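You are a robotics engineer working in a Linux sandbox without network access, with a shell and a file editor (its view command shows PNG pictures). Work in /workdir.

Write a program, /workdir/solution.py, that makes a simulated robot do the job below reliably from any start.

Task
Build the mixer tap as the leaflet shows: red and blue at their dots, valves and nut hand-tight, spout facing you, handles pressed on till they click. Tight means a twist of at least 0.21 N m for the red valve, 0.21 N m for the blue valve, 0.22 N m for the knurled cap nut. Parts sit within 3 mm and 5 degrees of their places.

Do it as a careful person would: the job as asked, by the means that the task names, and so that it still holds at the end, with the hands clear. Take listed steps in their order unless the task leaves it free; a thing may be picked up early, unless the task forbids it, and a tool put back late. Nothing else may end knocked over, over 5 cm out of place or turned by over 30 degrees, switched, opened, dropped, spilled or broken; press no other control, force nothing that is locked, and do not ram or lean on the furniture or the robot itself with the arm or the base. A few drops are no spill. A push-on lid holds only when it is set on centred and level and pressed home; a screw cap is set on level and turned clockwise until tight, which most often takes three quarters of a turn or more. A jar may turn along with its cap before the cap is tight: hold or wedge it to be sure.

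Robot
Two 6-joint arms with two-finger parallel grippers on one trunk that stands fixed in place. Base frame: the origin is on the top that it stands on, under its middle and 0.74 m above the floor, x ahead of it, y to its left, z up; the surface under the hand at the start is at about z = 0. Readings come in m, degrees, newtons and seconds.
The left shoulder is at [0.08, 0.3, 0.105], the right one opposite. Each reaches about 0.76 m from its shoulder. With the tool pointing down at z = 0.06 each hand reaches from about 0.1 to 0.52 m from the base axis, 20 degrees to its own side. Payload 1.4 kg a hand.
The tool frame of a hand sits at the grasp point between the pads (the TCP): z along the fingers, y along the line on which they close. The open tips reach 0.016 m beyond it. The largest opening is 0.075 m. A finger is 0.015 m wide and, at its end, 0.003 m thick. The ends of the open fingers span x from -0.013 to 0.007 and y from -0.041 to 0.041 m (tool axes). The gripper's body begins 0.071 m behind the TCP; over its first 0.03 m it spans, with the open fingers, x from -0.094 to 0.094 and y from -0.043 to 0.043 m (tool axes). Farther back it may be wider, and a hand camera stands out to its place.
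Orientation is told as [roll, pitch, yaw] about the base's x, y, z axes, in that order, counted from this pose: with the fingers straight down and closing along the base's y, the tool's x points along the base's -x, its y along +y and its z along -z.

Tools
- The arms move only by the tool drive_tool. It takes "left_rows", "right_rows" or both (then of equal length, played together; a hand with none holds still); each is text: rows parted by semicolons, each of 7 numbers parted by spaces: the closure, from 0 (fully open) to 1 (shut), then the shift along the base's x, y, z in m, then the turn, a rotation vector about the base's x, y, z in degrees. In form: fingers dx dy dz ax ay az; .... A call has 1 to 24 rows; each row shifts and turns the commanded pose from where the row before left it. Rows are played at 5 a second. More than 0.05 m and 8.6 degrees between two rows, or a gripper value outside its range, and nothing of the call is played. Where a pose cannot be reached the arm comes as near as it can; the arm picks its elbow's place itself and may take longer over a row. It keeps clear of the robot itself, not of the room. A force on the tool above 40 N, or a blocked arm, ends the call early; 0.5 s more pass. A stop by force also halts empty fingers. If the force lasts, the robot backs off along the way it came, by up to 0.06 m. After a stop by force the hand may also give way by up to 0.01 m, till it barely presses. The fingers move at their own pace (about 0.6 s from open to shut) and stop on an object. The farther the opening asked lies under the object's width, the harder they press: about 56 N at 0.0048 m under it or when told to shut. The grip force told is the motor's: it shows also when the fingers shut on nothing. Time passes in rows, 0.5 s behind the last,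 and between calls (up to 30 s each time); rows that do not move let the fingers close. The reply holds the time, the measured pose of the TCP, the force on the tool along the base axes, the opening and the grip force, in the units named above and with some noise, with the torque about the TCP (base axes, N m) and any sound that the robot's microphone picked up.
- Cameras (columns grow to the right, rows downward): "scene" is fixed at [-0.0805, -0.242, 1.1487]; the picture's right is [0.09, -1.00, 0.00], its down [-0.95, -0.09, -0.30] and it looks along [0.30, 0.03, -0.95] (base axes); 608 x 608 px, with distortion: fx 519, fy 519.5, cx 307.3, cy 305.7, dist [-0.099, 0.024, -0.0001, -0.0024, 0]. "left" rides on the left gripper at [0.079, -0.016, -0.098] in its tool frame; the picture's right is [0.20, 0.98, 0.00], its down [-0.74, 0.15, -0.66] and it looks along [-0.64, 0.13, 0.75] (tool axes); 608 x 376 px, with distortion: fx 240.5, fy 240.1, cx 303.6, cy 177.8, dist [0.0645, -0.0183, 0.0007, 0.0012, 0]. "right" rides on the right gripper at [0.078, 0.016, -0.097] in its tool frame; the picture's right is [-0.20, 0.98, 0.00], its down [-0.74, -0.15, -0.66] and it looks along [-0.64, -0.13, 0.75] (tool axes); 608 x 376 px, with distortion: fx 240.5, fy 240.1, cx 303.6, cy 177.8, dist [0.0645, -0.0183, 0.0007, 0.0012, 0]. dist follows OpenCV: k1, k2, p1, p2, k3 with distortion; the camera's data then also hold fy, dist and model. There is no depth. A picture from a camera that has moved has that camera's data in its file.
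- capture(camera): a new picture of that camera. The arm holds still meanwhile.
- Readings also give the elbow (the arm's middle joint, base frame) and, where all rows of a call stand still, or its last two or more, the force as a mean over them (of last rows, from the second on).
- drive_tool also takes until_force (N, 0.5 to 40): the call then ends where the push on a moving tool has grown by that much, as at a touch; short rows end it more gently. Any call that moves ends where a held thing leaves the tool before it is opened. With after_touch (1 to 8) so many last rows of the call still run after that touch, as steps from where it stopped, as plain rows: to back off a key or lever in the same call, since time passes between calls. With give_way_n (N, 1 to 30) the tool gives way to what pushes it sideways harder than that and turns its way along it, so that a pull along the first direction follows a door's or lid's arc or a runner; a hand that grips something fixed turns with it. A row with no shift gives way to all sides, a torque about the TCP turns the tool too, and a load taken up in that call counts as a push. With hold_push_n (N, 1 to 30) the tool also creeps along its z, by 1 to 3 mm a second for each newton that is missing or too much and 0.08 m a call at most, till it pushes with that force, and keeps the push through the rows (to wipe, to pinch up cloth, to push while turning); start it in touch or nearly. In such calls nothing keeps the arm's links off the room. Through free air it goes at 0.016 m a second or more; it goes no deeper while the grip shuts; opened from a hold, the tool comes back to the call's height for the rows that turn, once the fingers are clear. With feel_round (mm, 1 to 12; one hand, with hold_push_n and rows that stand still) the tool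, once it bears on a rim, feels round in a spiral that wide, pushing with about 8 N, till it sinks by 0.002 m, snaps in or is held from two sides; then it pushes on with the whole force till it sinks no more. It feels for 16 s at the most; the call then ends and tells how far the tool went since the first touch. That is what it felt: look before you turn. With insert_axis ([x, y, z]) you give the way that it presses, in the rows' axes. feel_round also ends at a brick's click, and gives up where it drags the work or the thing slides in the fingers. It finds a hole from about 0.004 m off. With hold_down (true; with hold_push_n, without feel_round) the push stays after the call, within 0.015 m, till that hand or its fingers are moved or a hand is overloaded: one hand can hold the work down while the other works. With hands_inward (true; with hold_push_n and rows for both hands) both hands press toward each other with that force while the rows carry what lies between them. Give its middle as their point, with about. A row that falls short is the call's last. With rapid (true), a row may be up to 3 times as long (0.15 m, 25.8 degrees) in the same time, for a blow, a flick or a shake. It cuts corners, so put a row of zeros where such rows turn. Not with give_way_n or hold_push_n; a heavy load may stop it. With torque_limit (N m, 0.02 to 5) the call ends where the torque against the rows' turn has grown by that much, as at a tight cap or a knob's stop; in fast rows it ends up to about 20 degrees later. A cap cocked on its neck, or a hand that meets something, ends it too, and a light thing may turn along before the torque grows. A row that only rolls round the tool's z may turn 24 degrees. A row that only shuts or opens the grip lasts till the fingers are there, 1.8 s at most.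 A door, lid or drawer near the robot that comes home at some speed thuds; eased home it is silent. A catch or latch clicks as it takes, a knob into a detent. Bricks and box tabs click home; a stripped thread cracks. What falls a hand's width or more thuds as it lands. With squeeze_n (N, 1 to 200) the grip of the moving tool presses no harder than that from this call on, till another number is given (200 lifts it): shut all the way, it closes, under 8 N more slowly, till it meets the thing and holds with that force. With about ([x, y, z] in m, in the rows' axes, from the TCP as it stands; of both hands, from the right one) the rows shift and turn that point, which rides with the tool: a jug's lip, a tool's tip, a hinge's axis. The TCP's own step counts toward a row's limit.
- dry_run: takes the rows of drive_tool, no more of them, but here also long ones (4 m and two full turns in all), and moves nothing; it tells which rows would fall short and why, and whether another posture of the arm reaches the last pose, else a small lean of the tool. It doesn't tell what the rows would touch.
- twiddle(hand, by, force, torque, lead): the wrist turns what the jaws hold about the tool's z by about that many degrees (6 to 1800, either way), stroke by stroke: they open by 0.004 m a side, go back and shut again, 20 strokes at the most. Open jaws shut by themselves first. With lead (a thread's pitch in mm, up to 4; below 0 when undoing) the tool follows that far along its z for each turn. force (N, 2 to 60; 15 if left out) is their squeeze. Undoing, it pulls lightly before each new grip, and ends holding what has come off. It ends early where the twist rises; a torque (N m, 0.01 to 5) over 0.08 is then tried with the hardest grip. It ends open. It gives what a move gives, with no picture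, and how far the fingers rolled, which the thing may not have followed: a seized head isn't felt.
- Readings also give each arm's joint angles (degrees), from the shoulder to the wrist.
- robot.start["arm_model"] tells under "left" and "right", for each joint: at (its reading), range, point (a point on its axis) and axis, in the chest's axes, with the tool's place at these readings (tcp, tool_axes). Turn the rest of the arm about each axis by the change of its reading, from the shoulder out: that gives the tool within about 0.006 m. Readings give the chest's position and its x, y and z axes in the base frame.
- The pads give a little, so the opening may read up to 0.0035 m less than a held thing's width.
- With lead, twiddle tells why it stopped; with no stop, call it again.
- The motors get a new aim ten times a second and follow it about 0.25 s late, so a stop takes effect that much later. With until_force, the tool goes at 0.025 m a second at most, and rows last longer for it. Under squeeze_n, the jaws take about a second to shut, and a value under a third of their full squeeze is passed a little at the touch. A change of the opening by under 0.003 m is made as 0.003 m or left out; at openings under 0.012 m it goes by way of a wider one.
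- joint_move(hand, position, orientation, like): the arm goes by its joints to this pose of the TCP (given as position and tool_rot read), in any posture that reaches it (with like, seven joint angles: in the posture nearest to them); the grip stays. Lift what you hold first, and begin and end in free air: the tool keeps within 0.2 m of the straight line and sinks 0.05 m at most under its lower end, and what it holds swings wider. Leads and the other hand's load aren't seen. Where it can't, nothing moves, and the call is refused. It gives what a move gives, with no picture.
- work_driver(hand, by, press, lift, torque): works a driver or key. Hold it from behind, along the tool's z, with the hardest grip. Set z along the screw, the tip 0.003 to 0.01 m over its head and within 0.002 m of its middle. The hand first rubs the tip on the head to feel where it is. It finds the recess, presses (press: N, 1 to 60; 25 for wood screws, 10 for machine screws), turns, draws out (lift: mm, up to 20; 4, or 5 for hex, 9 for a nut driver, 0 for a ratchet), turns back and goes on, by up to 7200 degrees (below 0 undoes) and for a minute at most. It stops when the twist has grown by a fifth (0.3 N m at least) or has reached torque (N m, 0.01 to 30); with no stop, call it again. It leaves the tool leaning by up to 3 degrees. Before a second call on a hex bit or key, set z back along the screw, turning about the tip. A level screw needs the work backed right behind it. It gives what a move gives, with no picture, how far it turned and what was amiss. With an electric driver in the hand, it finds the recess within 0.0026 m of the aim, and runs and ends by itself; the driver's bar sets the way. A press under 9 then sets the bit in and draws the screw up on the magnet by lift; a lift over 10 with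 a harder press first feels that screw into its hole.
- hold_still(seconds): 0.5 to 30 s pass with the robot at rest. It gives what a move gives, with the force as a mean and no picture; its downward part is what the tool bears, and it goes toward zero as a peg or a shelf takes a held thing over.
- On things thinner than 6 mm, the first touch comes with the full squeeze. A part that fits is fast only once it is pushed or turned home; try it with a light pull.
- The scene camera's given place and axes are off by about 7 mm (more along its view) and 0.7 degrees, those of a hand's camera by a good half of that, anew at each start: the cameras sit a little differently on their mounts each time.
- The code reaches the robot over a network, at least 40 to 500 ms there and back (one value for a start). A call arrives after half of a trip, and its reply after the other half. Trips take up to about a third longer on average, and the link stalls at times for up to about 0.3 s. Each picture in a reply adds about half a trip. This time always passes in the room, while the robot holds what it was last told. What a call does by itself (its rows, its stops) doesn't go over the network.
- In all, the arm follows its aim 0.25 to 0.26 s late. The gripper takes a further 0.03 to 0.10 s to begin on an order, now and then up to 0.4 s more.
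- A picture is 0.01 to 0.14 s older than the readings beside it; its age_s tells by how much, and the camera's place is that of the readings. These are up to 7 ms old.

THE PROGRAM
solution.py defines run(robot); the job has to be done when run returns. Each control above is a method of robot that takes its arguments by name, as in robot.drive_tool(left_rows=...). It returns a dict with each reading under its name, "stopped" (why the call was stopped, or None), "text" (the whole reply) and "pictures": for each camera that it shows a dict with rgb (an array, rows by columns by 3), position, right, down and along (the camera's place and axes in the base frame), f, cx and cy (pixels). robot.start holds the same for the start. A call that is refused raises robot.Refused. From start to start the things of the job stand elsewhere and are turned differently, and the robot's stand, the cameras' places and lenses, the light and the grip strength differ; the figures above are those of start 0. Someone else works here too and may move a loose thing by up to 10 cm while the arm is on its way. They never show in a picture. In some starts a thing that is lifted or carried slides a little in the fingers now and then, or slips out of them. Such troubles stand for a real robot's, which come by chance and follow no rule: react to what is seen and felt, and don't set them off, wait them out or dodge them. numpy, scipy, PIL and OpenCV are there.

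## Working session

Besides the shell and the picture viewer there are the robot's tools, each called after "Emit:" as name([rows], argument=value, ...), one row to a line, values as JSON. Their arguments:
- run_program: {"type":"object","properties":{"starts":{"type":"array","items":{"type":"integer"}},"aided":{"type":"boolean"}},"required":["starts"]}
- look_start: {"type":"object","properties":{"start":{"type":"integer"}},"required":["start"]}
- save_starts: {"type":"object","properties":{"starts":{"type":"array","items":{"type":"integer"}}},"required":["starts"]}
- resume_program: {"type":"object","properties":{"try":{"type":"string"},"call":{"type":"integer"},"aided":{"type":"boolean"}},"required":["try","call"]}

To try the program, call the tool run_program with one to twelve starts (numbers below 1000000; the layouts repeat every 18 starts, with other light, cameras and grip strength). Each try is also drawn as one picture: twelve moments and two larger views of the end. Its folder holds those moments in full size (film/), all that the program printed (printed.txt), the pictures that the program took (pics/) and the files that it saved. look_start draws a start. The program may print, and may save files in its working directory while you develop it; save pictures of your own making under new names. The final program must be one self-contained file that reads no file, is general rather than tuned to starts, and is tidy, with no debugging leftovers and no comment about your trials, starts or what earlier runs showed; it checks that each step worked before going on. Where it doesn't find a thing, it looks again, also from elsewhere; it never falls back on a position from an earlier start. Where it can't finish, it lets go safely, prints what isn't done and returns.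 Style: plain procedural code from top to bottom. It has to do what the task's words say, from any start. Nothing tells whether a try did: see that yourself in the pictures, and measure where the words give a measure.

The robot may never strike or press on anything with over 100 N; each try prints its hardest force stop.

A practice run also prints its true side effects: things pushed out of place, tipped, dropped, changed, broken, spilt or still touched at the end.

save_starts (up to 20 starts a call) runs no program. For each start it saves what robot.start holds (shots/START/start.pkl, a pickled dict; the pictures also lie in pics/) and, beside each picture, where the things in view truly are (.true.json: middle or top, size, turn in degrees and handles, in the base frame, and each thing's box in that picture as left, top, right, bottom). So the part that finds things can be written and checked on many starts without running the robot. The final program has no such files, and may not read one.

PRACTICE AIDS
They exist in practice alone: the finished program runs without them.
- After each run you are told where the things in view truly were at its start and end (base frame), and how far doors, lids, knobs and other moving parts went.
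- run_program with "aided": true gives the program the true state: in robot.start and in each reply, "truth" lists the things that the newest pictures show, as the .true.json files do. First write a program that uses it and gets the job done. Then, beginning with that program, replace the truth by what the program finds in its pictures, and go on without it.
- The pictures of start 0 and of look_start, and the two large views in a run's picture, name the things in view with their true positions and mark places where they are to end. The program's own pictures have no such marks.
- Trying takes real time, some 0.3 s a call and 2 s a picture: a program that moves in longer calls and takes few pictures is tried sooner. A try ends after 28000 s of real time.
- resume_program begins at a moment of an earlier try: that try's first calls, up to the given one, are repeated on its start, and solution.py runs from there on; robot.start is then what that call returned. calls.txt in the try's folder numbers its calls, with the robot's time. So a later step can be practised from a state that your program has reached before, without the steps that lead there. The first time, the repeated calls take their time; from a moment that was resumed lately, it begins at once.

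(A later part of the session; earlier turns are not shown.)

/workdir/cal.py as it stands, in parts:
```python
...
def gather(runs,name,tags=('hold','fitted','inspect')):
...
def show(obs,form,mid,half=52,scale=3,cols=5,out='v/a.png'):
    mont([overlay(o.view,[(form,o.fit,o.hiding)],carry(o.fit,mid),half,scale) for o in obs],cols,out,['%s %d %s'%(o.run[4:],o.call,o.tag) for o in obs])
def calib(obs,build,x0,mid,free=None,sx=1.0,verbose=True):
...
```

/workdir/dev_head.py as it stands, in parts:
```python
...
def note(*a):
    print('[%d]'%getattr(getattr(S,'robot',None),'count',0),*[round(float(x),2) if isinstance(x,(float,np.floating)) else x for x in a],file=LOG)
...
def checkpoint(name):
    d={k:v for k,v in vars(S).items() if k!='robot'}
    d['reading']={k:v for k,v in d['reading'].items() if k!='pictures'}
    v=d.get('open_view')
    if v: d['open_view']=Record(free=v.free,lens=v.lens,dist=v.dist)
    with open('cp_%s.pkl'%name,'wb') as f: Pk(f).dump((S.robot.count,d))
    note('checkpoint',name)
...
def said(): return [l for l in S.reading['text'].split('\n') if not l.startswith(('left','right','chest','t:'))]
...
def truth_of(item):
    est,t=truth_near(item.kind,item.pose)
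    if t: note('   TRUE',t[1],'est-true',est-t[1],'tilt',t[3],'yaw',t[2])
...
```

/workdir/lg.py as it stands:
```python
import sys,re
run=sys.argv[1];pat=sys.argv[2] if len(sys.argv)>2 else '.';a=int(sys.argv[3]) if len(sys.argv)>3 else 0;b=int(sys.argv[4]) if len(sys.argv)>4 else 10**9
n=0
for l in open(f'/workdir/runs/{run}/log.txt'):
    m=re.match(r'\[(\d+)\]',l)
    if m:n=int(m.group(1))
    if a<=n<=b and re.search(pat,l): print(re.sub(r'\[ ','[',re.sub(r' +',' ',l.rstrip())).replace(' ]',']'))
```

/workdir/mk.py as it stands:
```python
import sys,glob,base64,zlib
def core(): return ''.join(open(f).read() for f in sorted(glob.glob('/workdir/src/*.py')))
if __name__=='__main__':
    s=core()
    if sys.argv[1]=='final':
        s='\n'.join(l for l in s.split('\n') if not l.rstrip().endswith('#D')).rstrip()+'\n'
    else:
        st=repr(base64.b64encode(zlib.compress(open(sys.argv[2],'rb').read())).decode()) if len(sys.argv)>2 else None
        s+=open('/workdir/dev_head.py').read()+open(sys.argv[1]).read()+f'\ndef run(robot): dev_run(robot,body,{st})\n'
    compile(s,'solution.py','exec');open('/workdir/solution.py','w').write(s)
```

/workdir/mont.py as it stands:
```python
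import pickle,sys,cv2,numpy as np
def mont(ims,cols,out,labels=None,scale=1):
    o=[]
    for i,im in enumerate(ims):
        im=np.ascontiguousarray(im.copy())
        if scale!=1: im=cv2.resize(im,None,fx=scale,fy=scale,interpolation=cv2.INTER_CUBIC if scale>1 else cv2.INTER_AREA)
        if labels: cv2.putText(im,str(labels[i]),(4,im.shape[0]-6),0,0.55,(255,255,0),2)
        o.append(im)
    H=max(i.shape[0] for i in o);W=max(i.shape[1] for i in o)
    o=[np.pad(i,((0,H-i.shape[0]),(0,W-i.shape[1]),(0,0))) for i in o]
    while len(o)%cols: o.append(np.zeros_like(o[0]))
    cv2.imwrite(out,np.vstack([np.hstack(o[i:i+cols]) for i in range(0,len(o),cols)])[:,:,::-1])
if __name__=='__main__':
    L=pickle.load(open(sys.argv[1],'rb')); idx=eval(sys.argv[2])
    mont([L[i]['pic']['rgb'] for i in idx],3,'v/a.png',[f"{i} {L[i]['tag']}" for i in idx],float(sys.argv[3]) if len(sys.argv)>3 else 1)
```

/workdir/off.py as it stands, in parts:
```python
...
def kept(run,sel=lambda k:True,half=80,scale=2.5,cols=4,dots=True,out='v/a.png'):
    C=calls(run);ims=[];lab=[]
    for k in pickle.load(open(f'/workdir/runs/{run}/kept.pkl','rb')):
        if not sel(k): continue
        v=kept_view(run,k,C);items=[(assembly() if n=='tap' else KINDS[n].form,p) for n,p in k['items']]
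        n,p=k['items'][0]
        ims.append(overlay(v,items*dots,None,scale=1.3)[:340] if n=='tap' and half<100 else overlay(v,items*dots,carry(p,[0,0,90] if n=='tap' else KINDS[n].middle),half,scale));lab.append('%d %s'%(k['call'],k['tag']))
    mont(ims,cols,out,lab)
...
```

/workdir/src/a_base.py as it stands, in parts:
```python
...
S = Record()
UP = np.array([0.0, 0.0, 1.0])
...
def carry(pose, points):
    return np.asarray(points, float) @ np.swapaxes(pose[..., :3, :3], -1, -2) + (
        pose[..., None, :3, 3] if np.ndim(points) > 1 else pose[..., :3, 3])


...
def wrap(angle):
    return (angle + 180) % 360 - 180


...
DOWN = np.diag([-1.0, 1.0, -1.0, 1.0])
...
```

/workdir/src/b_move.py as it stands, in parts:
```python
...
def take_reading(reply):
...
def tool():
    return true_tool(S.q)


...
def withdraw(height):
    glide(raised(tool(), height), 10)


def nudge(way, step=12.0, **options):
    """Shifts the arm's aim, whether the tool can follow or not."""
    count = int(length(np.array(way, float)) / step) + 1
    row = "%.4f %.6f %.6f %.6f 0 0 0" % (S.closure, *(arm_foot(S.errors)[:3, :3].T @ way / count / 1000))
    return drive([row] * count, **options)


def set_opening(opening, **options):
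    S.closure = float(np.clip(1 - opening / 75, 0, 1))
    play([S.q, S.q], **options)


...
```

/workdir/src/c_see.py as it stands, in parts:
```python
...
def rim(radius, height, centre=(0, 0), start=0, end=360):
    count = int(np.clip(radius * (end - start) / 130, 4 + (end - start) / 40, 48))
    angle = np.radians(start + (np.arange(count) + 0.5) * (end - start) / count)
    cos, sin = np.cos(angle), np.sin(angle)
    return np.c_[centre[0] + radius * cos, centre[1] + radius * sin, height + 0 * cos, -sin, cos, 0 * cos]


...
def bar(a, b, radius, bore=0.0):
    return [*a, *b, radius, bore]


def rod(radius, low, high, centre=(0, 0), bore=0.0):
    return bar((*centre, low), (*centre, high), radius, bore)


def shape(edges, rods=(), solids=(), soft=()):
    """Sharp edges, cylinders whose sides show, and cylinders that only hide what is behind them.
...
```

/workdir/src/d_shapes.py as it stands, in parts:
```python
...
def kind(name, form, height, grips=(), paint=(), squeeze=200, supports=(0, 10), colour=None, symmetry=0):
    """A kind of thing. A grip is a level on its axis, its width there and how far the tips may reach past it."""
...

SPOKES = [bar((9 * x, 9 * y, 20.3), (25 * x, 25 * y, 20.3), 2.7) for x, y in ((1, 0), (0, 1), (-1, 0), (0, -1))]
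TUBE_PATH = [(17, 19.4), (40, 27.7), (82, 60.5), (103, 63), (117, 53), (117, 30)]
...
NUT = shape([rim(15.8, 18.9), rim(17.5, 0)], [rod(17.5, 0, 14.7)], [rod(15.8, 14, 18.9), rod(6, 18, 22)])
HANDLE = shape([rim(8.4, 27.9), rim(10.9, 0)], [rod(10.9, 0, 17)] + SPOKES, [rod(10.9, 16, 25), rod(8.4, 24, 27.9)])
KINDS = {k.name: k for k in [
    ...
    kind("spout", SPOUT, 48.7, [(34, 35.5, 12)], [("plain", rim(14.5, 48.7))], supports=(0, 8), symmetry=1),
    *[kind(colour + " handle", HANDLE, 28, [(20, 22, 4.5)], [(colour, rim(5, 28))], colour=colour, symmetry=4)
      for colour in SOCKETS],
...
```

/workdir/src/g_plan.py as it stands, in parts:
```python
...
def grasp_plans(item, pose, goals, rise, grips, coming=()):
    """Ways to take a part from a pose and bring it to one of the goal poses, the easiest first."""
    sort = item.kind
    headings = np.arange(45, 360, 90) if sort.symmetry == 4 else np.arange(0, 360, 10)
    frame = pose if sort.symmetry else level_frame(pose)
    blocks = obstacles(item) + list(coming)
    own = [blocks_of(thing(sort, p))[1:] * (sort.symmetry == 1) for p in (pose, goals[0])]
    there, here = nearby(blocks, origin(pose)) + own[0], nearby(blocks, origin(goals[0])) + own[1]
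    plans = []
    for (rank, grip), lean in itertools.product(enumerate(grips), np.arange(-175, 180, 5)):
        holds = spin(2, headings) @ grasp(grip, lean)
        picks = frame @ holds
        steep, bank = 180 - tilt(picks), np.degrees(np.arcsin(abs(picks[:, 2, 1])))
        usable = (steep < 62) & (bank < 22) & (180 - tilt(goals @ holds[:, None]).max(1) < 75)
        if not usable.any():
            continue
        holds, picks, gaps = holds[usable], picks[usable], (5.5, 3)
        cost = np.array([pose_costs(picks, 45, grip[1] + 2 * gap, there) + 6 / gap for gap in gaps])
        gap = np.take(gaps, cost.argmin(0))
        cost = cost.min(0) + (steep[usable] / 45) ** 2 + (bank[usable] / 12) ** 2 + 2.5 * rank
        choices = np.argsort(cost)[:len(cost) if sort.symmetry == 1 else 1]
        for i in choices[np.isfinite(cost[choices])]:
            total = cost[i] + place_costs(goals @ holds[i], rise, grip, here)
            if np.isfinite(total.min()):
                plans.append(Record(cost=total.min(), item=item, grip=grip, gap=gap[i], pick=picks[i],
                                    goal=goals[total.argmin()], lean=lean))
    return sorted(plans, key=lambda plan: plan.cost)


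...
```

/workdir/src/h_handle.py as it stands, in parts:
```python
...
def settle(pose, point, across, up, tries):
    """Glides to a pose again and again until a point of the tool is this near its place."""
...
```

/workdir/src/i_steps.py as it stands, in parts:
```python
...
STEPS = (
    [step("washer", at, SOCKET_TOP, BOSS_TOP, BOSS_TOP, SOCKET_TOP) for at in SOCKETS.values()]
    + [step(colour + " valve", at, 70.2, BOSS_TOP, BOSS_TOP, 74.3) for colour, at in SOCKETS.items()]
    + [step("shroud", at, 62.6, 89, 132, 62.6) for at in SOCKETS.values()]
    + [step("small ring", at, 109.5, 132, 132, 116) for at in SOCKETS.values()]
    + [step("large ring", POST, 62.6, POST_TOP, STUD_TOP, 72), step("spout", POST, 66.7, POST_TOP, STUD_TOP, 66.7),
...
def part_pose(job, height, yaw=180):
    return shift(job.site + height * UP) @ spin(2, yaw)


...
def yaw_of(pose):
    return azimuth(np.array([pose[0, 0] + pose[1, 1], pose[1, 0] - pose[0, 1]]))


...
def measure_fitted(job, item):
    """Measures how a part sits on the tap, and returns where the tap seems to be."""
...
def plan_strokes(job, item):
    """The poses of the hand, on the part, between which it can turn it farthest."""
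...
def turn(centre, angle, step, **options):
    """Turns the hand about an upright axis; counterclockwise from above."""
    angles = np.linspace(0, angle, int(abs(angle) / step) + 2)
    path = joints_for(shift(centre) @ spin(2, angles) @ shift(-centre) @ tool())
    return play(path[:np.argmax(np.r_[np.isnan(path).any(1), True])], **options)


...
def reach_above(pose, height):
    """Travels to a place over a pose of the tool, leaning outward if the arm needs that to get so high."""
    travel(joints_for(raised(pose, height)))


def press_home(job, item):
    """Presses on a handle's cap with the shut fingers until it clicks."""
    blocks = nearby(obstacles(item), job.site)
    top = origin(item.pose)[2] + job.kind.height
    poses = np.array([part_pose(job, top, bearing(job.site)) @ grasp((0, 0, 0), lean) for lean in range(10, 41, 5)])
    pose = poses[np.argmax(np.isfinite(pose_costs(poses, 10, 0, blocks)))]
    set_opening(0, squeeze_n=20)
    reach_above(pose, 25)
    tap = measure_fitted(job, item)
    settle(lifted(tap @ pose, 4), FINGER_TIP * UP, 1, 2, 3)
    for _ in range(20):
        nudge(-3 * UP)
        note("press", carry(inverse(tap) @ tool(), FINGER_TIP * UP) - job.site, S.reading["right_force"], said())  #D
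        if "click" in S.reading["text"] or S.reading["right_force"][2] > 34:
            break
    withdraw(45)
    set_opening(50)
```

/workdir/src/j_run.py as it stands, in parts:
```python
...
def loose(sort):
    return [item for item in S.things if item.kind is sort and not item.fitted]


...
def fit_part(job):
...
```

```bash
cd /workdir; cat > t10.py <<'E'
def body(robot):
    robot.count=820;take_reading(robot.start);job=STEPS[11];item=loose(job.kind)[0];item.fitted=True;item.pose=part_pose(job,121);S.closure=1-47/75
    start,stroke=plan_strokes(job,item);set_opening(47);note(stroke)
    turn(carry(np.eye(4),job.site),25,7.5)
    for k in range(4):
        tap=measure_fitted(job,item);centre=carry(tap,job.site);settle(tap@start,np.zeros(3),1,1,3);set_opening(0,squeeze_n=200);nudge(-1.5*UP);y0=yaw_of(tool()@DOWN);hi=0
        for i in range(int(stroke/8)):
            turn(centre,-8,4.1);m=S.reading['right_moment'][2];note('tw',round(wrap(y0-yaw_of(tool()@DOWN))),m,S.reading['right_force'],S.opening,said()[:2] if i==0 or 'crack' in S.reading['text'] else '')
            hi+=m>.6
            if hi>3: break
        set_opening(47);turn(centre,wrap(y0-yaw_of(tool()@DOWN)),7.5)
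        if hi>3: break
    withdraw(27);measure_fitted(job,item);item.pose=part_pose(job,job.seat);S.done=12;checkpoint('s12')
    while S.done<len(STEPS):
        job=STEPS[S.done];note('=== STEP',S.done,job.kind.name)
        fit_part(job);S.done+=1;checkpoint('s%d'%S.done)
E
python mk.py t10.py runs/020_start7/cp_s11.pkl; sed -n 819,823p runs/021_start7/calls.txt
```

```text
819 1141.7 s drive_tool
820 1142.7 s drive_tool
821 1143.8 s drive_tool
822 1145.3 s drive_tool
823 1145.5 s capture
```

Emit:
resume_program(try="021_start7", call=820, aided=true)

```text
start 7: the program ran to its end; ended at 1449 s after 273 calls; force stops 1, the hardest at 40 N; side effects: none; picture: runs/022_start7/film.png
truly, at the start (base frame, m): black sealing washer middle [0.222, 0.101, 0.021], turned -94.0 degrees; valve shroud middle [0.523, -0.432, 0.023], turned 132.0 degrees; small white ring middle [0.356, 0.091, 0.02], turned -94.0 degrees; large white ring middle [0.421, 0.086, 0.02], turned -94.0 degrees; black sealing washer middle [0.217, 0.037, 0.021], turned -94.0 degrees; valve shroud middle [0.201, -0.251, 0.023], turned 112.0 degrees; small white ring middle [0.352, 0.027, 0.02], turned -94.0 degrees; large white ring middle [0.416, 0.022, 0.02], turned -94.0 degrees; swivel spout middle [0.435, -0.228, 0.045], turned 176.0 degrees; red valve middle [0.28, 0.146, 0.016], turned 179.0 degrees; red-capped handle middle [0.413, -0.376, 0.014], turned 52.0 degrees; blue valve middle [0.292, 0.062, 0.025], turned -27.0 degrees; blue-capped handle middle [0.253, -0.445, 0.014], turned -106.0 degrees; clear juice cup middle [0.368, 0.285, 0.026], turned -90.0 degrees; crank middle [0.478, 0.329, 0.039], turned -90.0 degrees; grey spout rest middle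 [0.436, -0.218, 0.023], turned -94.0 degrees
truly, at the end (base frame, m): valve shroud middle [0.348, -0.074, 0.086], turned 172.0 degrees; small white ring middle [0.348, -0.226, 0.112], turned -145.0 degrees; large white ring middle [0.348, -0.15, 0.065], turned -130.0 degrees; valve shroud middle [0.349, -0.225, 0.086], turned 133.0 degrees; small white ring middle [0.348, -0.074, 0.112], turned -116.0 degrees; large white ring middle [0.348, -0.151, 0.117], turned -110.0 degrees; swivel spout middle [0.293, -0.15, 0.103], turned -91.0 degrees; red-capped handle middle [0.348, -0.074, 0.128], turned 77.0 degrees; blue-capped handle middle [0.348, -0.226, 0.128], turned -32.0 degrees; knurled cap nut middle [0.348, -0.15, 0.13], turned -151.0 degrees; grey spout rest middle [0.435, -0.218, 0.023], turned -94.0 degrees; juicer stand middle [0.348, 0.475, 0.058], turned -90.0 degrees; clear juice cup middle [0.368, 0.285, 0.026], turned -90.0 degrees; brown auger middle [0.253, 0.29, 0.048], turned -90.0 degrees; crank middle [0.478, 0.329, 0.039], turned -90.0 degrees; white thrust washer middle [0.478, 0.44, 0.02], turned -90.0 degrees
calls 1093 real 418 cpu 7
```

```bash
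cd /workdir; d=$(ls runs | grep ^0 | tail -1); python lg.py $d 'STEP|take|gripped|hold|peck|inserted|fitted|TRUE|HELD|stroke|tw|press|lower|stopped' | cut -c1-190 | head -190
```

```text
[823] fitted nut 0.51 0.83 1.0 [-0.92 -0.25 2.51] tilt 1.03 yaw 180.0
[823] TRUE [0. 0. 132.] est-true [-0.98 -0.06 1.01] tilt 0 yaw 60.0
[827] tw 6 0.15 [2.5, -1.0, -0.2] 35.0 []
[828] tw 13 0.18 [1.5, -2.2, 0.6] 35.0
[829] tw 21 0.21 [0.7, -1.5, 1.5] 35.0
[830] tw 29 0.21 [2.1, -1.9, -0.1] 35.0
[831] tw 37 0.25 [3.9, -1.0, 2.6] 35.0
[832] tw 45 0.28 [4.3, 1.3, 3.2] 35.0
[833] tw 52 0.26 [1.3, -1.8, 1.5] 35.0
[834] tw 60 0.25 [2.5, -1.4, 1.0] 35.0
[835] tw 69 0.23 [2.0, -0.4, 0.4] 35.0
[836] tw 78 0.01 [2.1, 0.6, 1.0] 35.0
[837] tw 87 0.07 [1.4, 1.5, 2.3] 35.0
[838] tw 95 0.08 [0.9, 0.9, 2.6] 34.7
[839] tw 103 0.1 [1.3, 0.5, 1.9] 34.7
[840] tw 111 0.08 [-0.3, 0.6, -0.6] 34.7
[841] tw 119 0.11 [2.4, 2.5, 3.3] 34.7
[842] tw 127 0.02 [2.0, 0.3, 2.4] 34.7
[843] tw 135 -0.01 [3.1, 1.6, 2.2] 34.7
[844] tw 143 0.02 [0.0, 1.8, 0.5] 34.7
[847] fitted nut 0.58 0.91 1.0 [-0.14 -0.38 1.78] tilt 1.27 yaw 179.99
[847] TRUE [0. 0. 131.] est-true [-0.33 -0.22 1.28] tilt 0 yaw -78.0
[851] tw 7 0.07 [1.6, -1.0, -0.1] 34.7 []
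[852] tw 16 0.05 [2.3, 0.6, 2.0] 34.7
[853] tw 23 0.06 [-0.9, -1.3, 0.4] 34.7
[854] tw 31 0.06 [1.0, 0.1, 0.0] 34.7
[855] tw 39 0.06 [2.1, 0.0, -0.3] 34.7
[856] tw 47 0.08 [2.7, 0.4, 0.3] 34.7
[857] tw 55 0.02 [-0.3, -0.6, 0.3] 34.7
[858] tw 63 0.09 [0.5, -1.8, 0.3] 34.7
[859] tw 71 0.07 [1.6, -0.3, 0.2] 34.7
[860] tw 79 0.05 [1.2, -1.3, -0.2] 34.7
[861] tw 87 0.07 [3.9, 1.2, 3.3] 34.7
[862] tw 95 0.04 [2.0, 1.2, 1.9] 34.7
[863] tw 103 0.05 [1.6, 1.0, 1.4] 34.7
[864] tw 111 0.05 [0.5, 0.2, 2.2] 34.7
[865] tw 119 0.1 [2.1, 0.1, 1.1] 34.7
[866] tw 127 0.05 [1.5, 0.7, 4.5] 34.7
[867] tw 135 0.06 [2.3, 1.4, 3.5] 34.7
[868] tw 143 0.02 [1.3, 0.3, 0.1] 34.7
[871] fitted nut 0.64 0.8 1.0 [-0.71 0.17 1.11] tilt 0.91 yaw 179.99
[871] TRUE [0. 0. 131.] est-true [-0.72 0.34 0.61] tilt 0 yaw 138.0
[876] tw 8 0.06 [3.2, 1.3, 3.8] 33.3 []
[877] tw 15 0.06 [-2.4, 0.4, 0.0] 33.3
[878] tw 23 0.08 [-0.6, -0.2, -0.4] 33.0
[879] tw 31 0.06 [3.3, 0.8, 1.9] 33.0
[880] tw 39 0.05 [1.1, 1.1, 1.5] 33.0
[881] tw 47 0.08 [-1.3, -1.5, 0.2] 33.0
[882] tw 55 0.1 [2.3, 0.3, 3.6] 33.0
[883] tw 63 0.04 [0.7, 1.3, 0.8] 33.0
[884] tw 71 0.1 [-1.0, -2.0, 0.4] 33.0
[885] tw 79 0.05 [-0.3, 0.2, -0.7] 33.0
[886] tw 87 0.07 [-1.8, -0.7, 0.2] 33.0
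[887] tw 95 0.08 [0.0, 1.1, 0.6] 33.0
[888] tw 103 0.07 [0.4, 1.4, 1.2] 33.0
[889] tw 111 0.08 [1.4, 0.5, 3.1] 33.0
[890] tw 119 0.07 [0.8, 1.1, 2.4] 33.0
[891] tw 127 0.07 [0.5, 0.3, 0.2] 33.0
[892] tw 135 0.05 [1.2, 2.0, 2.5] 33.0
[893] tw 143 0.08 [1.5, 0.7, 3.6] 33.0
[896] fitted nut 0.63 0.85 0.96 [0.17 -0.9 0.86] tilt 0.98 yaw 179.99
[896] TRUE [0. 0. 130.] est-true [-0.01 -0.84 1.36] tilt 0 yaw -10.0
[901] tw 7 -0.01 [1.9, 0.5, 1.6] 33.0 []
[902] tw 16 0.02 [1.8, -0.3, 0.5] 33.0
[903] tw 23 0.0 [0.9, -0.6, -0.1] 33.0
[904] tw 31 0.02 [-0.3, -2.0, -0.5] 33.0
[905] tw 39 0.07 [-0.1, -0.3, -0.8] 33.0
[906] tw 47 0.09 [0.3, 0.8, -0.4] 33.0
[907] tw 55 0.03 [0.9, 3.0, 0.1] 33.0
[908] tw 63 0.1 [2.4, 1.4, 2.1] 33.0
[909] tw 71 0.0 [-3.9, -2.0, 0.5] 33.0
[910] tw 79 0.06 [-0.2, -1.6, -1.4] 33.0
[911] tw 87 0.05 [2.2, 1.0, 1.6] 33.0
[912] tw 95 0.11 [1.8, -1.1, 2.0] 33.0
[913] tw 103 0.04 [1.8, 0.4, 1.4] 33.0
[914] tw 111 0.05 [0.8, 0.4, 3.0] 33.0
[915] tw 119 0.09 [1.2, 0.7, 1.8] 33.0
[916] tw 127 0.05 [-1.3, -0.9, 0.9] 33.0
[917] tw 135 0.03 [1.7, 1.4, 1.5] 33.0
[918] tw 143 0.05 [1.5, 0.0, 1.4] 33.0
[922] fitted nut 0.64 0.91 1.0 [0.02 0.11 0.28] tilt 1.76 yaw 179.99
[922] TRUE [0. 0. 130.] est-true [-0.03 0.45 0.77] tilt 0 yaw -151.0
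[922] === STEP 12 red handle
[922] take red handle lean 20 cost 1.72 (20, 22, 4.5) 5.5 [-13.84 15.42 109.1 37.72 82.45 -13.17]
[930] gripped 23.8 54.8 [-0.5 0.08 10.49]
[932] hold red handle 0.4 0.67 [0. -1.58 -0.41 0.11 0.05 -0.7] 23.8
[934] hold red handle 0.62 0.88 [-0.25 -0.5 -0.14 0.06 0.12 -1.01] 23.8
[934] HELD est-true [-1.44 0.27 2.47] along ray -2.4 tilt 1.1 true 1
[937] hold red handle 0.6 0.87 [-0.21 -0.34 0.22 0.02 0.18 -2.] 23.8
[937] HELD est-true [-1.07 0.2 2.1] along ray -2.0 tilt 0.7 true 2
[938] peck 0 0 [-0.05 0. 3.06]
[939] lower 3.0 3.12 [0.4, -0.5, -0.5]
[940] lower 6.0 4.31 [0.6, 0.8, 3.2]
[941] lower 9.0 9.54 [-0.3, 0.9, 0.1]
[942] lower 11.82 13.67 [0.5, 1.3, 0.5]
[942] pecked [0.6 -0.24 -10.6] inside -6
[943] lower 3.0 1.82 [3.0, 1.3, 1.7]
[944] lower 6.0 5.22 [-0.3, -0.1, -0.3]
[945] hold red handle 0.55 0.81 [0.01 -1.01 0.37 -0.09 0.21 -1.86] 23.8
[945] HELD est-true [-0.65 -0.01 1.17] along ray -1.2 tilt 0.8 true 2
[945] inserted [0.3 0.54 116.43] 0.82
[948] fitted red handle 0.53 0.71 0.98 [-1.34 1.04 3.22] tilt 1.44 yaw 71.47
[948] TRUE [0. 76. 129.] est-true [-1.38 0.69 1.91] tilt 0 yaw 76.0
[951] fitted red handle 0.55 0.8 1.0 [-0.26 0.51 2.41] tilt 0.34 yaw 75.07
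[951] TRUE [0. 76. 129.] est-true [-0.34 0.51 1.11] tilt 0 yaw 76.0
[953] press [2.31 1. 146.4] [1.3, 0.9, 1.2] []
[954] press [2.88 1.14 145.69] [0.8, 0.9, 3.0] []
[955] press [2.64 1.4 145.56] [1.4, 0.3, 3.5] []
[956] press [2.71 1.35 145.44] [0.3, 0.1, 5.3] []
[957] press [2.21 1.75 145.14] [1.4, 1.1, 8.7] []
[958] press [2.42 1.41 145.07] [0.0, -0.6, 7.7] []
[959] press [2.38 1.37 145.05] [-0.1, 0.1, 8.1] []
[960] press [2.9 1.07 144.78] [-0.7, -0.2, 11.2] []
[961] press [2.89 1.02 144.69] [-0.8, -0.6, 11.0] []
[962] press [2.94 1.05 144.56] [-1.8, -0.9, 12.1] []
[963] press [2.88 1.2 144.51] [-2.7, -1.1, 14.3] []
[964] press [2.68 1.37 144.34] [-1.8, -2.1, 14.1] []
[965] press [2.9 1.28 144.17] [-2.4, -1.3, 16.1] []
[966] press [2.85 1.31 144.14] [-3.5, -1.8, 16.8] []
[967] press [2.54 1.7 144.06] [-4.5, -3.5, 17.2] []
[968] press [2.84 1.39 143.86] [-3.3, -1.5, 18.7] []
[969] press [2.79 1.43 143.83] [-4.1, -2.9, 20.1] []
[970] press [2.68 1.38 143.45] [-4.1, -4.3, 22.2] []
[971] press [2.49 0.96 142.75] [-3.8, -2.6, 23.4] ['heard: snap']
[972] press [2.52 1.39 141.58] [-4.7, -3.1, 23.2] []
[975] fitted red handle 0.54 0.7 1.0 [-0.3 0.7 0.41] tilt 0.56 yaw 74.79
[975] TRUE [0. 76. 128.] est-true [-0.43 0.75 0.11] tilt 0 yaw 77.0
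[975] === STEP 13 blue handle
[975] take blue handle lean 35 cost 3.15 (20, 22, 4.5) 5.5 [-27.19 -19.7 146.83 26.14 111.02 37.07]
[986] stopped stopped in row 1 (right hand): the force on the tool passed its limit at 40 N (the readings are from after the stop); the commanded pose is now the measured one []
[986] gripped 24.1 0.5 [0.72 -1.41 11.43]
[988] hold blue handle 0.57 0.69 [0.6 3.7 -0.1 3.7 -0.15 -1.91] 20.7
[990] hold blue handle 0.6 0.85 [-0.05 8.26 0.17 -0.81 0.06 -2.36] 20.7
[990] HELD est-true [-4.03 -0.26 2.65] along ray -4.7 tilt 8.9 true 11
[992] hold blue handle 0.4 0.64 [1.13 -10.18 0.11 0.34 -0.26 -0.02] 20.7
[992] HELD est-true [1.6 -0.27 0.82] along ray 1.4 tilt 10.1 true 2
[996] peck 0 0 [0.77 0.15 3.41]
[997] lower 3.0 0.99 [0.6, 0.2, -0.7]
[998] lower 6.0 2.62 [2.4, -0.4, 1.6]
[999] lower 9.0 3.95 [1.3, 0.7, 2.5]
[999] pecked [4.13 0.39 -0.56] inside -6
[1001] hold blue handle 0.48 0.66 [-0.28 5.03 0.28 -0.04 0.3 -1.71] 20.7
[1001] HELD est-true [-1.98 -0.92 1.28] along ray -2.3 tilt 5.2 true 12
[1004] peck 0 0 [-0.43 0.23 2.23]
[1005] lower 3.0 1.67 [0.9, -0.2, -0.1]
[1006] lower 6.0 3.07 [0.6, -0.3, 0.6]
[1007] lower 9.0 3.31 [-0.5, 0.0, 2.6]
[1007] pecked [2.73 0.46 -1.08] inside -6
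[1009] hold blue handle 0.44 0.75 [-0.57 -1.93 -1.67 0.91 -0.05 1.34] 20.7
[1009] HELD est-true [1.93 -0.66 0.41] along ray 1.7 tilt 2.6 true 7
[1011] peck 1 0 [1.19 0.26 4.53]
[1012] lower 3.0 2.12 [1.3, 0.2, 0.8]
[1013] lower 6.0 4.48 [2.5, 0.3, 2.6]
[1014] lower 9.0 5.91 [0.4, -0.5, 1.4]
[1015] lower 12.0 6.05 [-1.0, -0.6, 5.5]
[1015] pecked [2.96 0.01 -1.52] inside -6
[1017] hold blue handle 0.5 0.77 [0.21 -0.35 -0.25 0.17 0.05 1.35] 20.7
[1017] HELD est-true [1.78 -0.16 -0.42] along ray 1.8 tilt 0.9 true 8
[1018] peck -1 0 [-1.4 -0.33 3.61]
[1019] lower 3.0 0.26 [0.7, -0.2, -0.5]
[1020] lower 6.0 2.73 [-2.1, 0.2, -1.2]
[1021] lower 9.0 4.16 [1.6, -0.1, 0.9]
[1022] lower 12.0 4.61 [1.8, 1.0, 1.9]
[1022] pecked [2.08 -0.16 -1.02] inside -6
[1024] hold blue handle 0.52 0.7 [0.48 -0.51 -0.86 -0.14 -0.1 1.37] 20.7
[1024] HELD est-true [0.9 -0.23 -0.29] along ray 0.9 tilt 1.1 true 9
[1027] peck 2 0 [1.86 -0.01 3.44]
[1028] lower 3.0 0.76 [1.7, -0.4, 0.3]
[1029] lower 6.0 4.45 [-0.4, -0.2, 0.8]
[1030] lower 9.0 4.6 [-0.1, 0.2, 1.0]
[1031] lower 12.0 5.16 [-0.8, -0.8, 3.4]
[1031] pecked [3.93 -0.35 -1.72] inside -6
[1033] hold blue handle 0.5 0.77 [-0.28 -3.01 -0.8 -0.2 0.01 -0.03] 20.7
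[1033] HELD est-true [0.18 -0.64 -0.01] along ray 0.1 tilt 3.5 true 10
[1036] peck -2 0 [-2.27 0.09 3.57]
[1037] lower 3.0 2.14 [0.7, -0.2, 0.7]
[1038] lower 6.0 2.56 [0.0, 1.5, 1.8]
[1039] lower 9.0 4.51 [2.3, -0.9, 1.4]
[1040] lower 12.0 5.78 [0.2, -1.3, 2.4]
[1040] pecked [4.08 0.25 -2.21] inside -6
[1042] hold blue handle 0.51 0.84 [-0.9 -0.98 0.18 0.02 0.05 -0.74] 20.7
[1042] HELD est-true [0.29 -0.96 0.44] along ray 0.1 tilt 2.0 true 12
[1046] peck 0 1 [0.84 1.24 2.65]
[1047] lower 3.0 1.35 [0.9, -1.3, 0.6]
[1048] lower 6.0 2.85 [1.4, -0.4, 1.5]
[1049] lower 9.0 3.2 [0.7, 0.1, 1.4]
[1049] pecked [4.33 0.89 -0.55] inside -6
[1051] hold blue handle 0.47 0.75 [1.07 1.86 0.17 0.16 0.38 -0.53] 20.7
[1051] HELD est-true [-0.54 -0.26 1.12] along ray -1.0 tilt 1.8 true 14
[1053] peck 0 -1 [-0.49 -1.29 3.95]
```

```bash
cd /workdir; python lg.py 022_start7 'settle|inspect' 922 990;python lg.py 022_start7 'peck|inserted|fitted|TRUE|HELD|snap|click|stopped' 1053 | cut -c1-190; python - <<'E'
exec(open('off.py').read())
kept('022_start7',lambda k:k['call']>922 and k['tag']!='tap' and (k['call']<1002 or k['call']>1060),half=65,scale=2.4,cols=5)
E
```

```text
[925] inspect red handle 0.54 0.76 1.0 [-0.64 -1.03 0.97] [-0.71 -0.68 -0.44 -1.3 0.14 0.97]
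[926] settle [0.19 -0.7 -0.09]
[927] inspect red handle 0.48 0.67 0.95 [-0.17 0.21 -0.02] [0.1 -1.07 -0.02 -0.43 0.18 -0.02]
[929] settle [-0.92 -0.15 -0.38]
[935] settle [0.3 1.54 1.52]
[936] settle [-0.21 1.58 -1.]
[938] settle [-0.05 0.01 0.06]
[952] settle [0.64 -0.1 -0.38]
[978] inspect blue handle 0.52 0.71 1.0 [0.63 -4.67 -0.96] [-0.6 0.39 -1.78 0.24 -2.03 -0.96]
[979] settle [-0.03 0.13 3.83]
[980] settle [0.91 -0.16 0.99]
[981] inspect blue handle 0.42 0.6 1.0 [-0.1 -0.97 -0.] [0.13 0.5 -0.97 0.03 0.49 -0.01]
[983] settle [2.35 -0.55 3.68]
[984] settle [1.85 -0.14 1.64]
[985] settle [1.19 0.88 0.83]
[1053] peck 0 -1 [-0.49 -1.29 3.95]
[1059] pecked [2.38 -0.63 -6.68] inside -6
[1063] HELD est-true [-0.67 -0.83 0.8] along ray -0.9 tilt 3.4 true 10
[1063] inserted [3.02 -0.66 125.52] 3.37
[1066] fitted blue handle 0.43 0.57 1.0 [0.57 -0.01 1.32] tilt 0.51 yaw 76.73
[1066] TRUE [0. -76. 129.] est-true [0.45 -0.03 0.02] tilt 0 yaw -32.0
[1069] fitted blue handle 0.5 0.75 1.0 [-1.36 -0.33 3.23] tilt 0.67 yaw 63.88
[1069] TRUE [0. -76. 129.] est-true [-1.51 -0.28 1.93] tilt 0 yaw -32.0
[1083] press [1.67 0.97 142.05] [-1.6, -0.6, 20.7] ['heard: snap', 'stops so far: 1, the hardest at 40 N']
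[1093] fitted blue handle 0.51 0.82 1.0 [-1.39 -0.92 1.83] tilt 1.2 yaw 61.75
[1093] TRUE [0. -76. 128.] est-true [-1.69 -0.9 1.53] tilt 0 yaw -32.0
```

View /workdir/v/a.png

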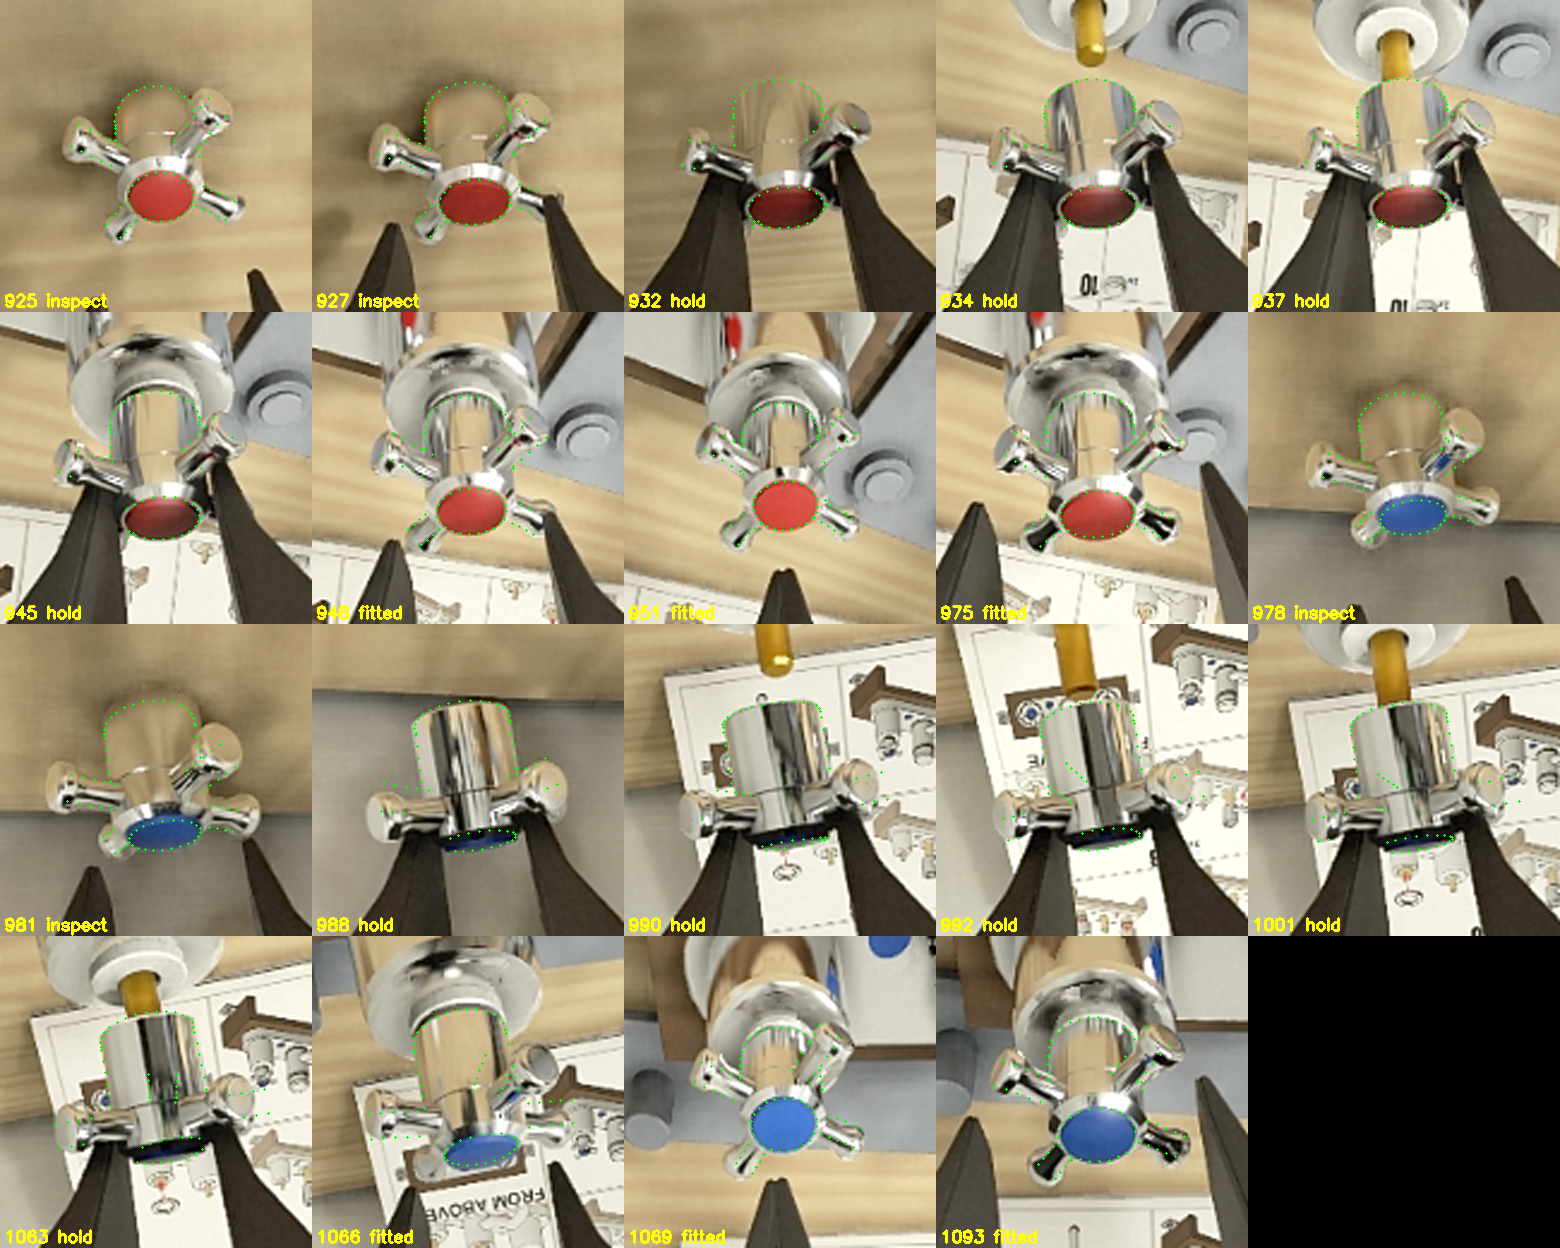

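```bash
cd /workdir; cat > t.py <<'E'
exec(open('/workdir/cal.py').read())
def handle(x):
    ways=((1, 0), (0, 1), (-1, 0), (0, -1))
    return shape([rim(x[0],x[1]),rim(x[2],0),rim(x[3],x[4])],[rod(x[2],0,x[5])]+[bar((10*a,10*b,x[6]),(19*a,19*b,x[6]),x[7]) for a,b in ways]+[bar((21.5*a,21.5*b,x[6]),(24.5*a,24.5*b,x[6]),x[8]) for a,b in ways],[rod(9,15,25),rod(x[3],24,x[4]),rod(x[0],24,x[1])])
O=[o for o in gather(['022_start7'],'handle') if o.call<985 or o.call>1068]
x=calib(O,handle,[8.4,27.9,11,10.8,25.5,16,20.3,2.8,4.2],[0,0,14]);show(O,handle(x),[0,0,14],half=52,scale=3)
E
python t.py
```

```text
dims [ 8.59 29.11 10.9  10.94 26.29 16.   21.08  2.39  4.02] sd [0.05 0.14 0.05 0.06 0.14 1.   0.14 0.05 0.07] median gap 0.3 998
start7 934 hold m 0.85 depth 0.8 [0.04 0.9  0.52] tilt 1/1
start7 937 hold m 0.88 depth 0.8 [0.05 0.68 0.41] tilt 1/2
start7 945 hold m 0.83 depth 1.8 [-0.14  0.15 -0.08] tilt 1/2
start7 948 fitted m 0.78 depth -1.0 [-0.6   0.58 -0.33] tilt 1/0
start7 951 fitted m 0.76 depth -0.7 [-0.3   0.49 -0.03] tilt 0/0
start7 975 fitted m 0.79 depth 0.5 [-0.55  0.54 -0.24] tilt 1/0
start7 1069 fitted m 0.84 depth -0.4 [-0.6  -0.21 -0.44] tilt 0/0
start7 1093 fitted m 0.85 depth 0.0 [-0.39 -0.73 -0.43] tilt 2/0
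hold 3 depth median 0.83 mad-sd 0.08
fitted 5 depth median -0.37 mad-sd 0.61
```

View /workdir/v/a.png

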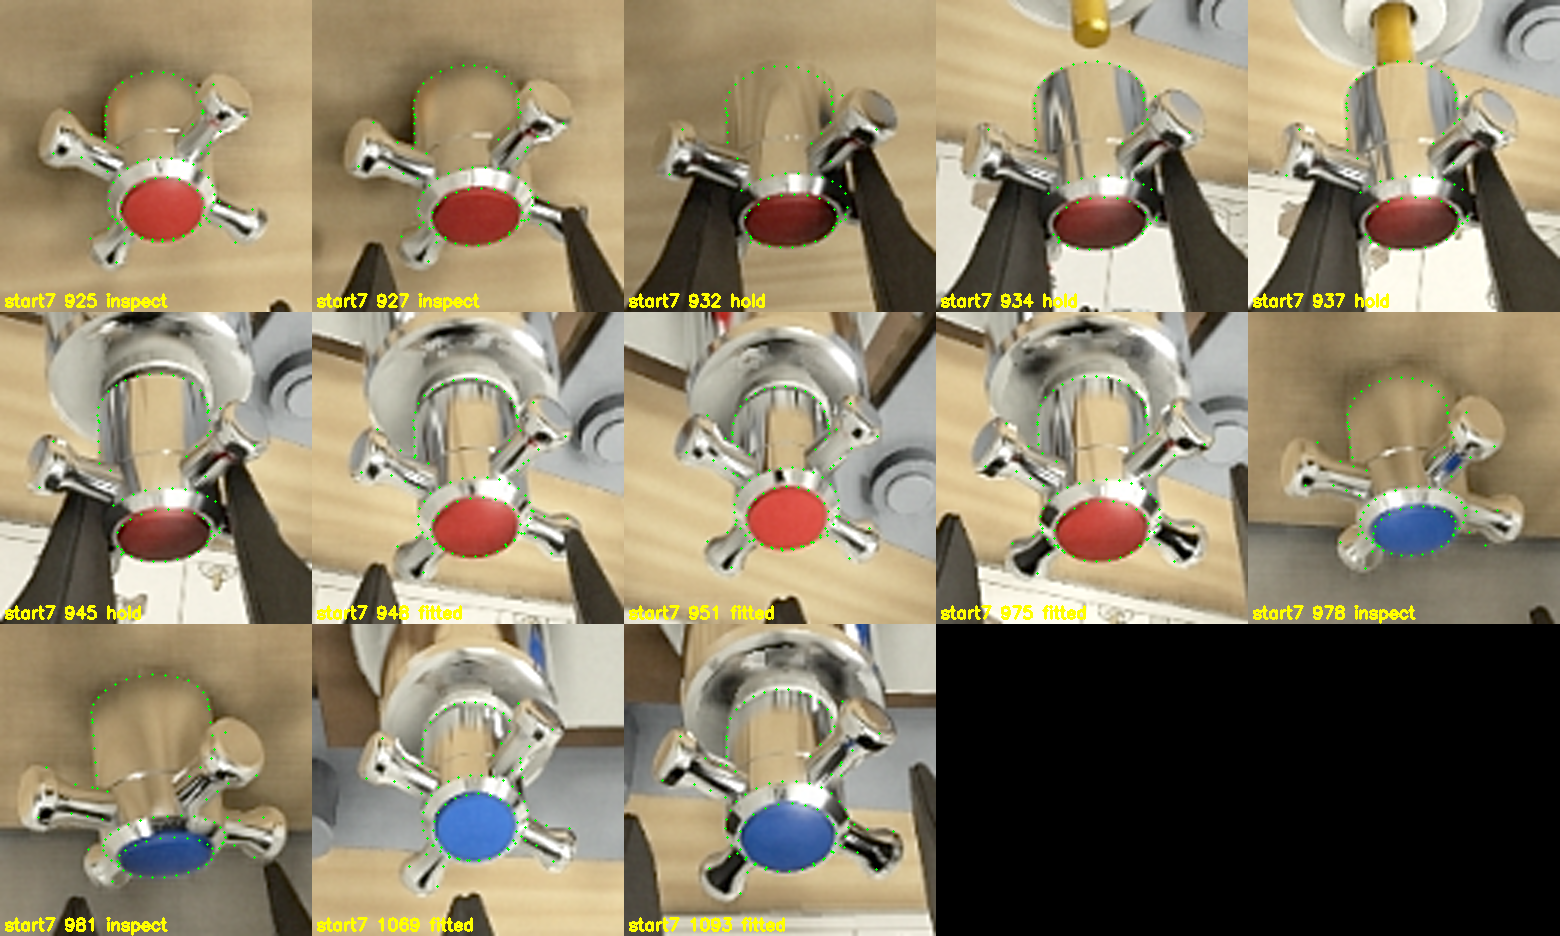

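```bash
cd /workdir; python - <<'E'
s=open('src/d_shapes.py').read()
s=s.replace('''SPOKES = [bar((9 * x, 9 * y, 20.3), (25 * x, 25 * y, 20.3), 2.7) for x, y in ((1, 0), (0, 1), (-1, 0), (0, -1))]''','''SPOKES = [bar((a * x, a * y, 21), (b * x, b * y, 21), radius)
          for a, b, radius in ((10, 19, 2.4), (21.5, 24.7, 4)) for x, y in ((1, 0), (0, 1), (-1, 0), (0, -1))]''')
s=s.replace('''HANDLE = shape([rim(8.4, 27.9), rim(10.9, 0)], [rod(10.9, 0, 17)] + SPOKES, [rod(10.9, 16, 25), rod(8.4, 24, 27.9)])''','''HANDLE = shape([rim(8.6, 29), rim(10.9, 26.2), rim(10.9, 0)], [rod(10.9, 0, 16)] + SPOKES,
               [rod(9, 15, 25), rod(10.9, 24, 26.2), rod(8.6, 24, 29)])''')
s=s.replace("HANDLE, 28, [(20, 22, 4.5)], [(colour, rim(5, 28))]","HANDLE, 28, [(21, 50, 6)], [(colour, rim(5, 29))]")
open('src/d_shapes.py','w').write(s)
s=open('src/g_plan.py').read()
s=s.replace("headings = np.arange(45, 360, 90) if sort.symmetry == 4 else np.arange(0, 360, 10)","headings = np.arange(0, 360, 90 if sort.symmetry == 4 else 10)")
open('src/g_plan.py','w').write(s)
s=open('src/i_steps.py').read()
s=s.replace('''    for _ in range(20):
        nudge(-3 * UP)''','''    for _ in range(20):
        nudge(-7 * UP, 3.6)''').replace('''if "click" in S.reading["text"] or''','''if "heard" in S.reading["text"] or''')
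s=s.replace('''    withdraw(45)
    set_opening(50)''','''    withdraw(45)
    set_opening(50)''')
open('src/i_steps.py','w').write(s)
E
cat > t10.py <<'E'
def body(robot):
    job=STEPS[11];item=[i for i in S.things if i.kind.name=='nut'][0]
    start,stroke=plan_strokes(job,item);note(stroke);reach_above(start,27)
    for k in range(4):
        tap=measure_fitted(job,item);centre=carry(tap,job.site);settle(tap@start,np.zeros(3),1,1,3);set_opening(0,squeeze_n=200);nudge(-1.5*UP);y0=yaw_of(tool()@DOWN);hi=0
        for i in range(int(stroke/6)):
            turn(centre,-6,3.1);m=S.reading['right_moment'][2];note('tw',round(wrap(y0-yaw_of(tool()@DOWN))),m,S.reading['right_force'],S.opening,said()[:2])
            hi+=m>.6
            if hi>6: break
        set_opening(47);turn(centre,wrap(y0-yaw_of(tool()@DOWN)),7.5)
        if hi>6: break
    withdraw(27);measure_fitted(job,item);item.pose=part_pose(job,job.seat);S.done=12;checkpoint('s12')
    sp=[i for i in S.things if i.kind.name=='spout'][0];truth_of(sp)
    while S.done<len(STEPS):
        job=STEPS[S.done];note('=== STEP',S.done,job.kind.name)
        fit_part(job);S.done+=1;checkpoint('s%d'%S.done)
E
python mk.py t10.py runs/022_start7/cp_s12.pkl
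```

```text
(no output)
```

Emit:
resume_program(try="022_start7", call=922, aided=true)

```text
start 7: the program ran to its end; ended at 1570 s after 246 calls; force stops 0; side effects: none; picture: runs/023_start7/film.png
truly, at the start (base frame, m): black sealing washer middle [0.222, 0.101, 0.021], turned -94.0 degrees; valve shroud middle [0.523, -0.432, 0.023], turned 132.0 degrees; small white ring middle [0.356, 0.091, 0.02], turned -94.0 degrees; large white ring middle [0.421, 0.086, 0.02], turned -94.0 degrees; black sealing washer middle [0.217, 0.037, 0.021], turned -94.0 degrees; valve shroud middle [0.201, -0.251, 0.023], turned 112.0 degrees; small white ring middle [0.352, 0.027, 0.02], turned -94.0 degrees; large white ring middle [0.416, 0.022, 0.02], turned -94.0 degrees; swivel spout middle [0.435, -0.228, 0.045], turned 176.0 degrees; red valve middle [0.28, 0.146, 0.016], turned 179.0 degrees; red-capped handle middle [0.413, -0.376, 0.014], turned 52.0 degrees; blue valve middle [0.292, 0.062, 0.025], turned -27.0 degrees; blue-capped handle middle [0.253, -0.445, 0.014], turned -106.0 degrees; clear juice cup middle [0.368, 0.285, 0.026], turned -90.0 degrees; crank middle [0.478, 0.329, 0.039], turned -90.0 degrees; grey spout rest middle [0.436, -0.218, 0.023], turned -94.0 degrees
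truly, at the end (base frame, m): valve shroud middle [0.348, -0.074, 0.086], turned 172.0 degrees; small white ring middle [0.348, -0.226, 0.112], turned -145.0 degrees; large white ring middle [0.348, -0.151, 0.065], turned -130.0 degrees; valve shroud middle [0.349, -0.225, 0.086], turned 133.0 degrees; small white ring middle [0.348, -0.074, 0.112], turned -116.0 degrees; large white ring middle [0.348, -0.151, 0.116], turned -112.0 degrees; swivel spout middle [0.293, -0.149, 0.103], turned -92.0 degrees; red-capped handle middle [0.348, -0.074, 0.128], turned 130.0 degrees; blue-capped handle middle [0.348, -0.226, 0.128], turned 70.0 degrees; knurled cap nut middle [0.348, -0.15, 0.129], turned 119.0 degrees; grey spout rest middle [0.435, -0.218, 0.023], turned -94.0 degrees; juicer stand middle [0.348, 0.475, 0.058], turned -90.0 degrees; clear juice cup middle [0.368, 0.285, 0.026], turned -90.0 degrees; brown auger middle [0.253, 0.29, 0.048], turned -90.0 degrees; crank middle [0.478, 0.329, 0.039], turned -90.0 degrees; white thrust washer middle [0.478, 0.44, 0.02], turned -90.0 degrees
calls 1168 real 430 cpu 7
```

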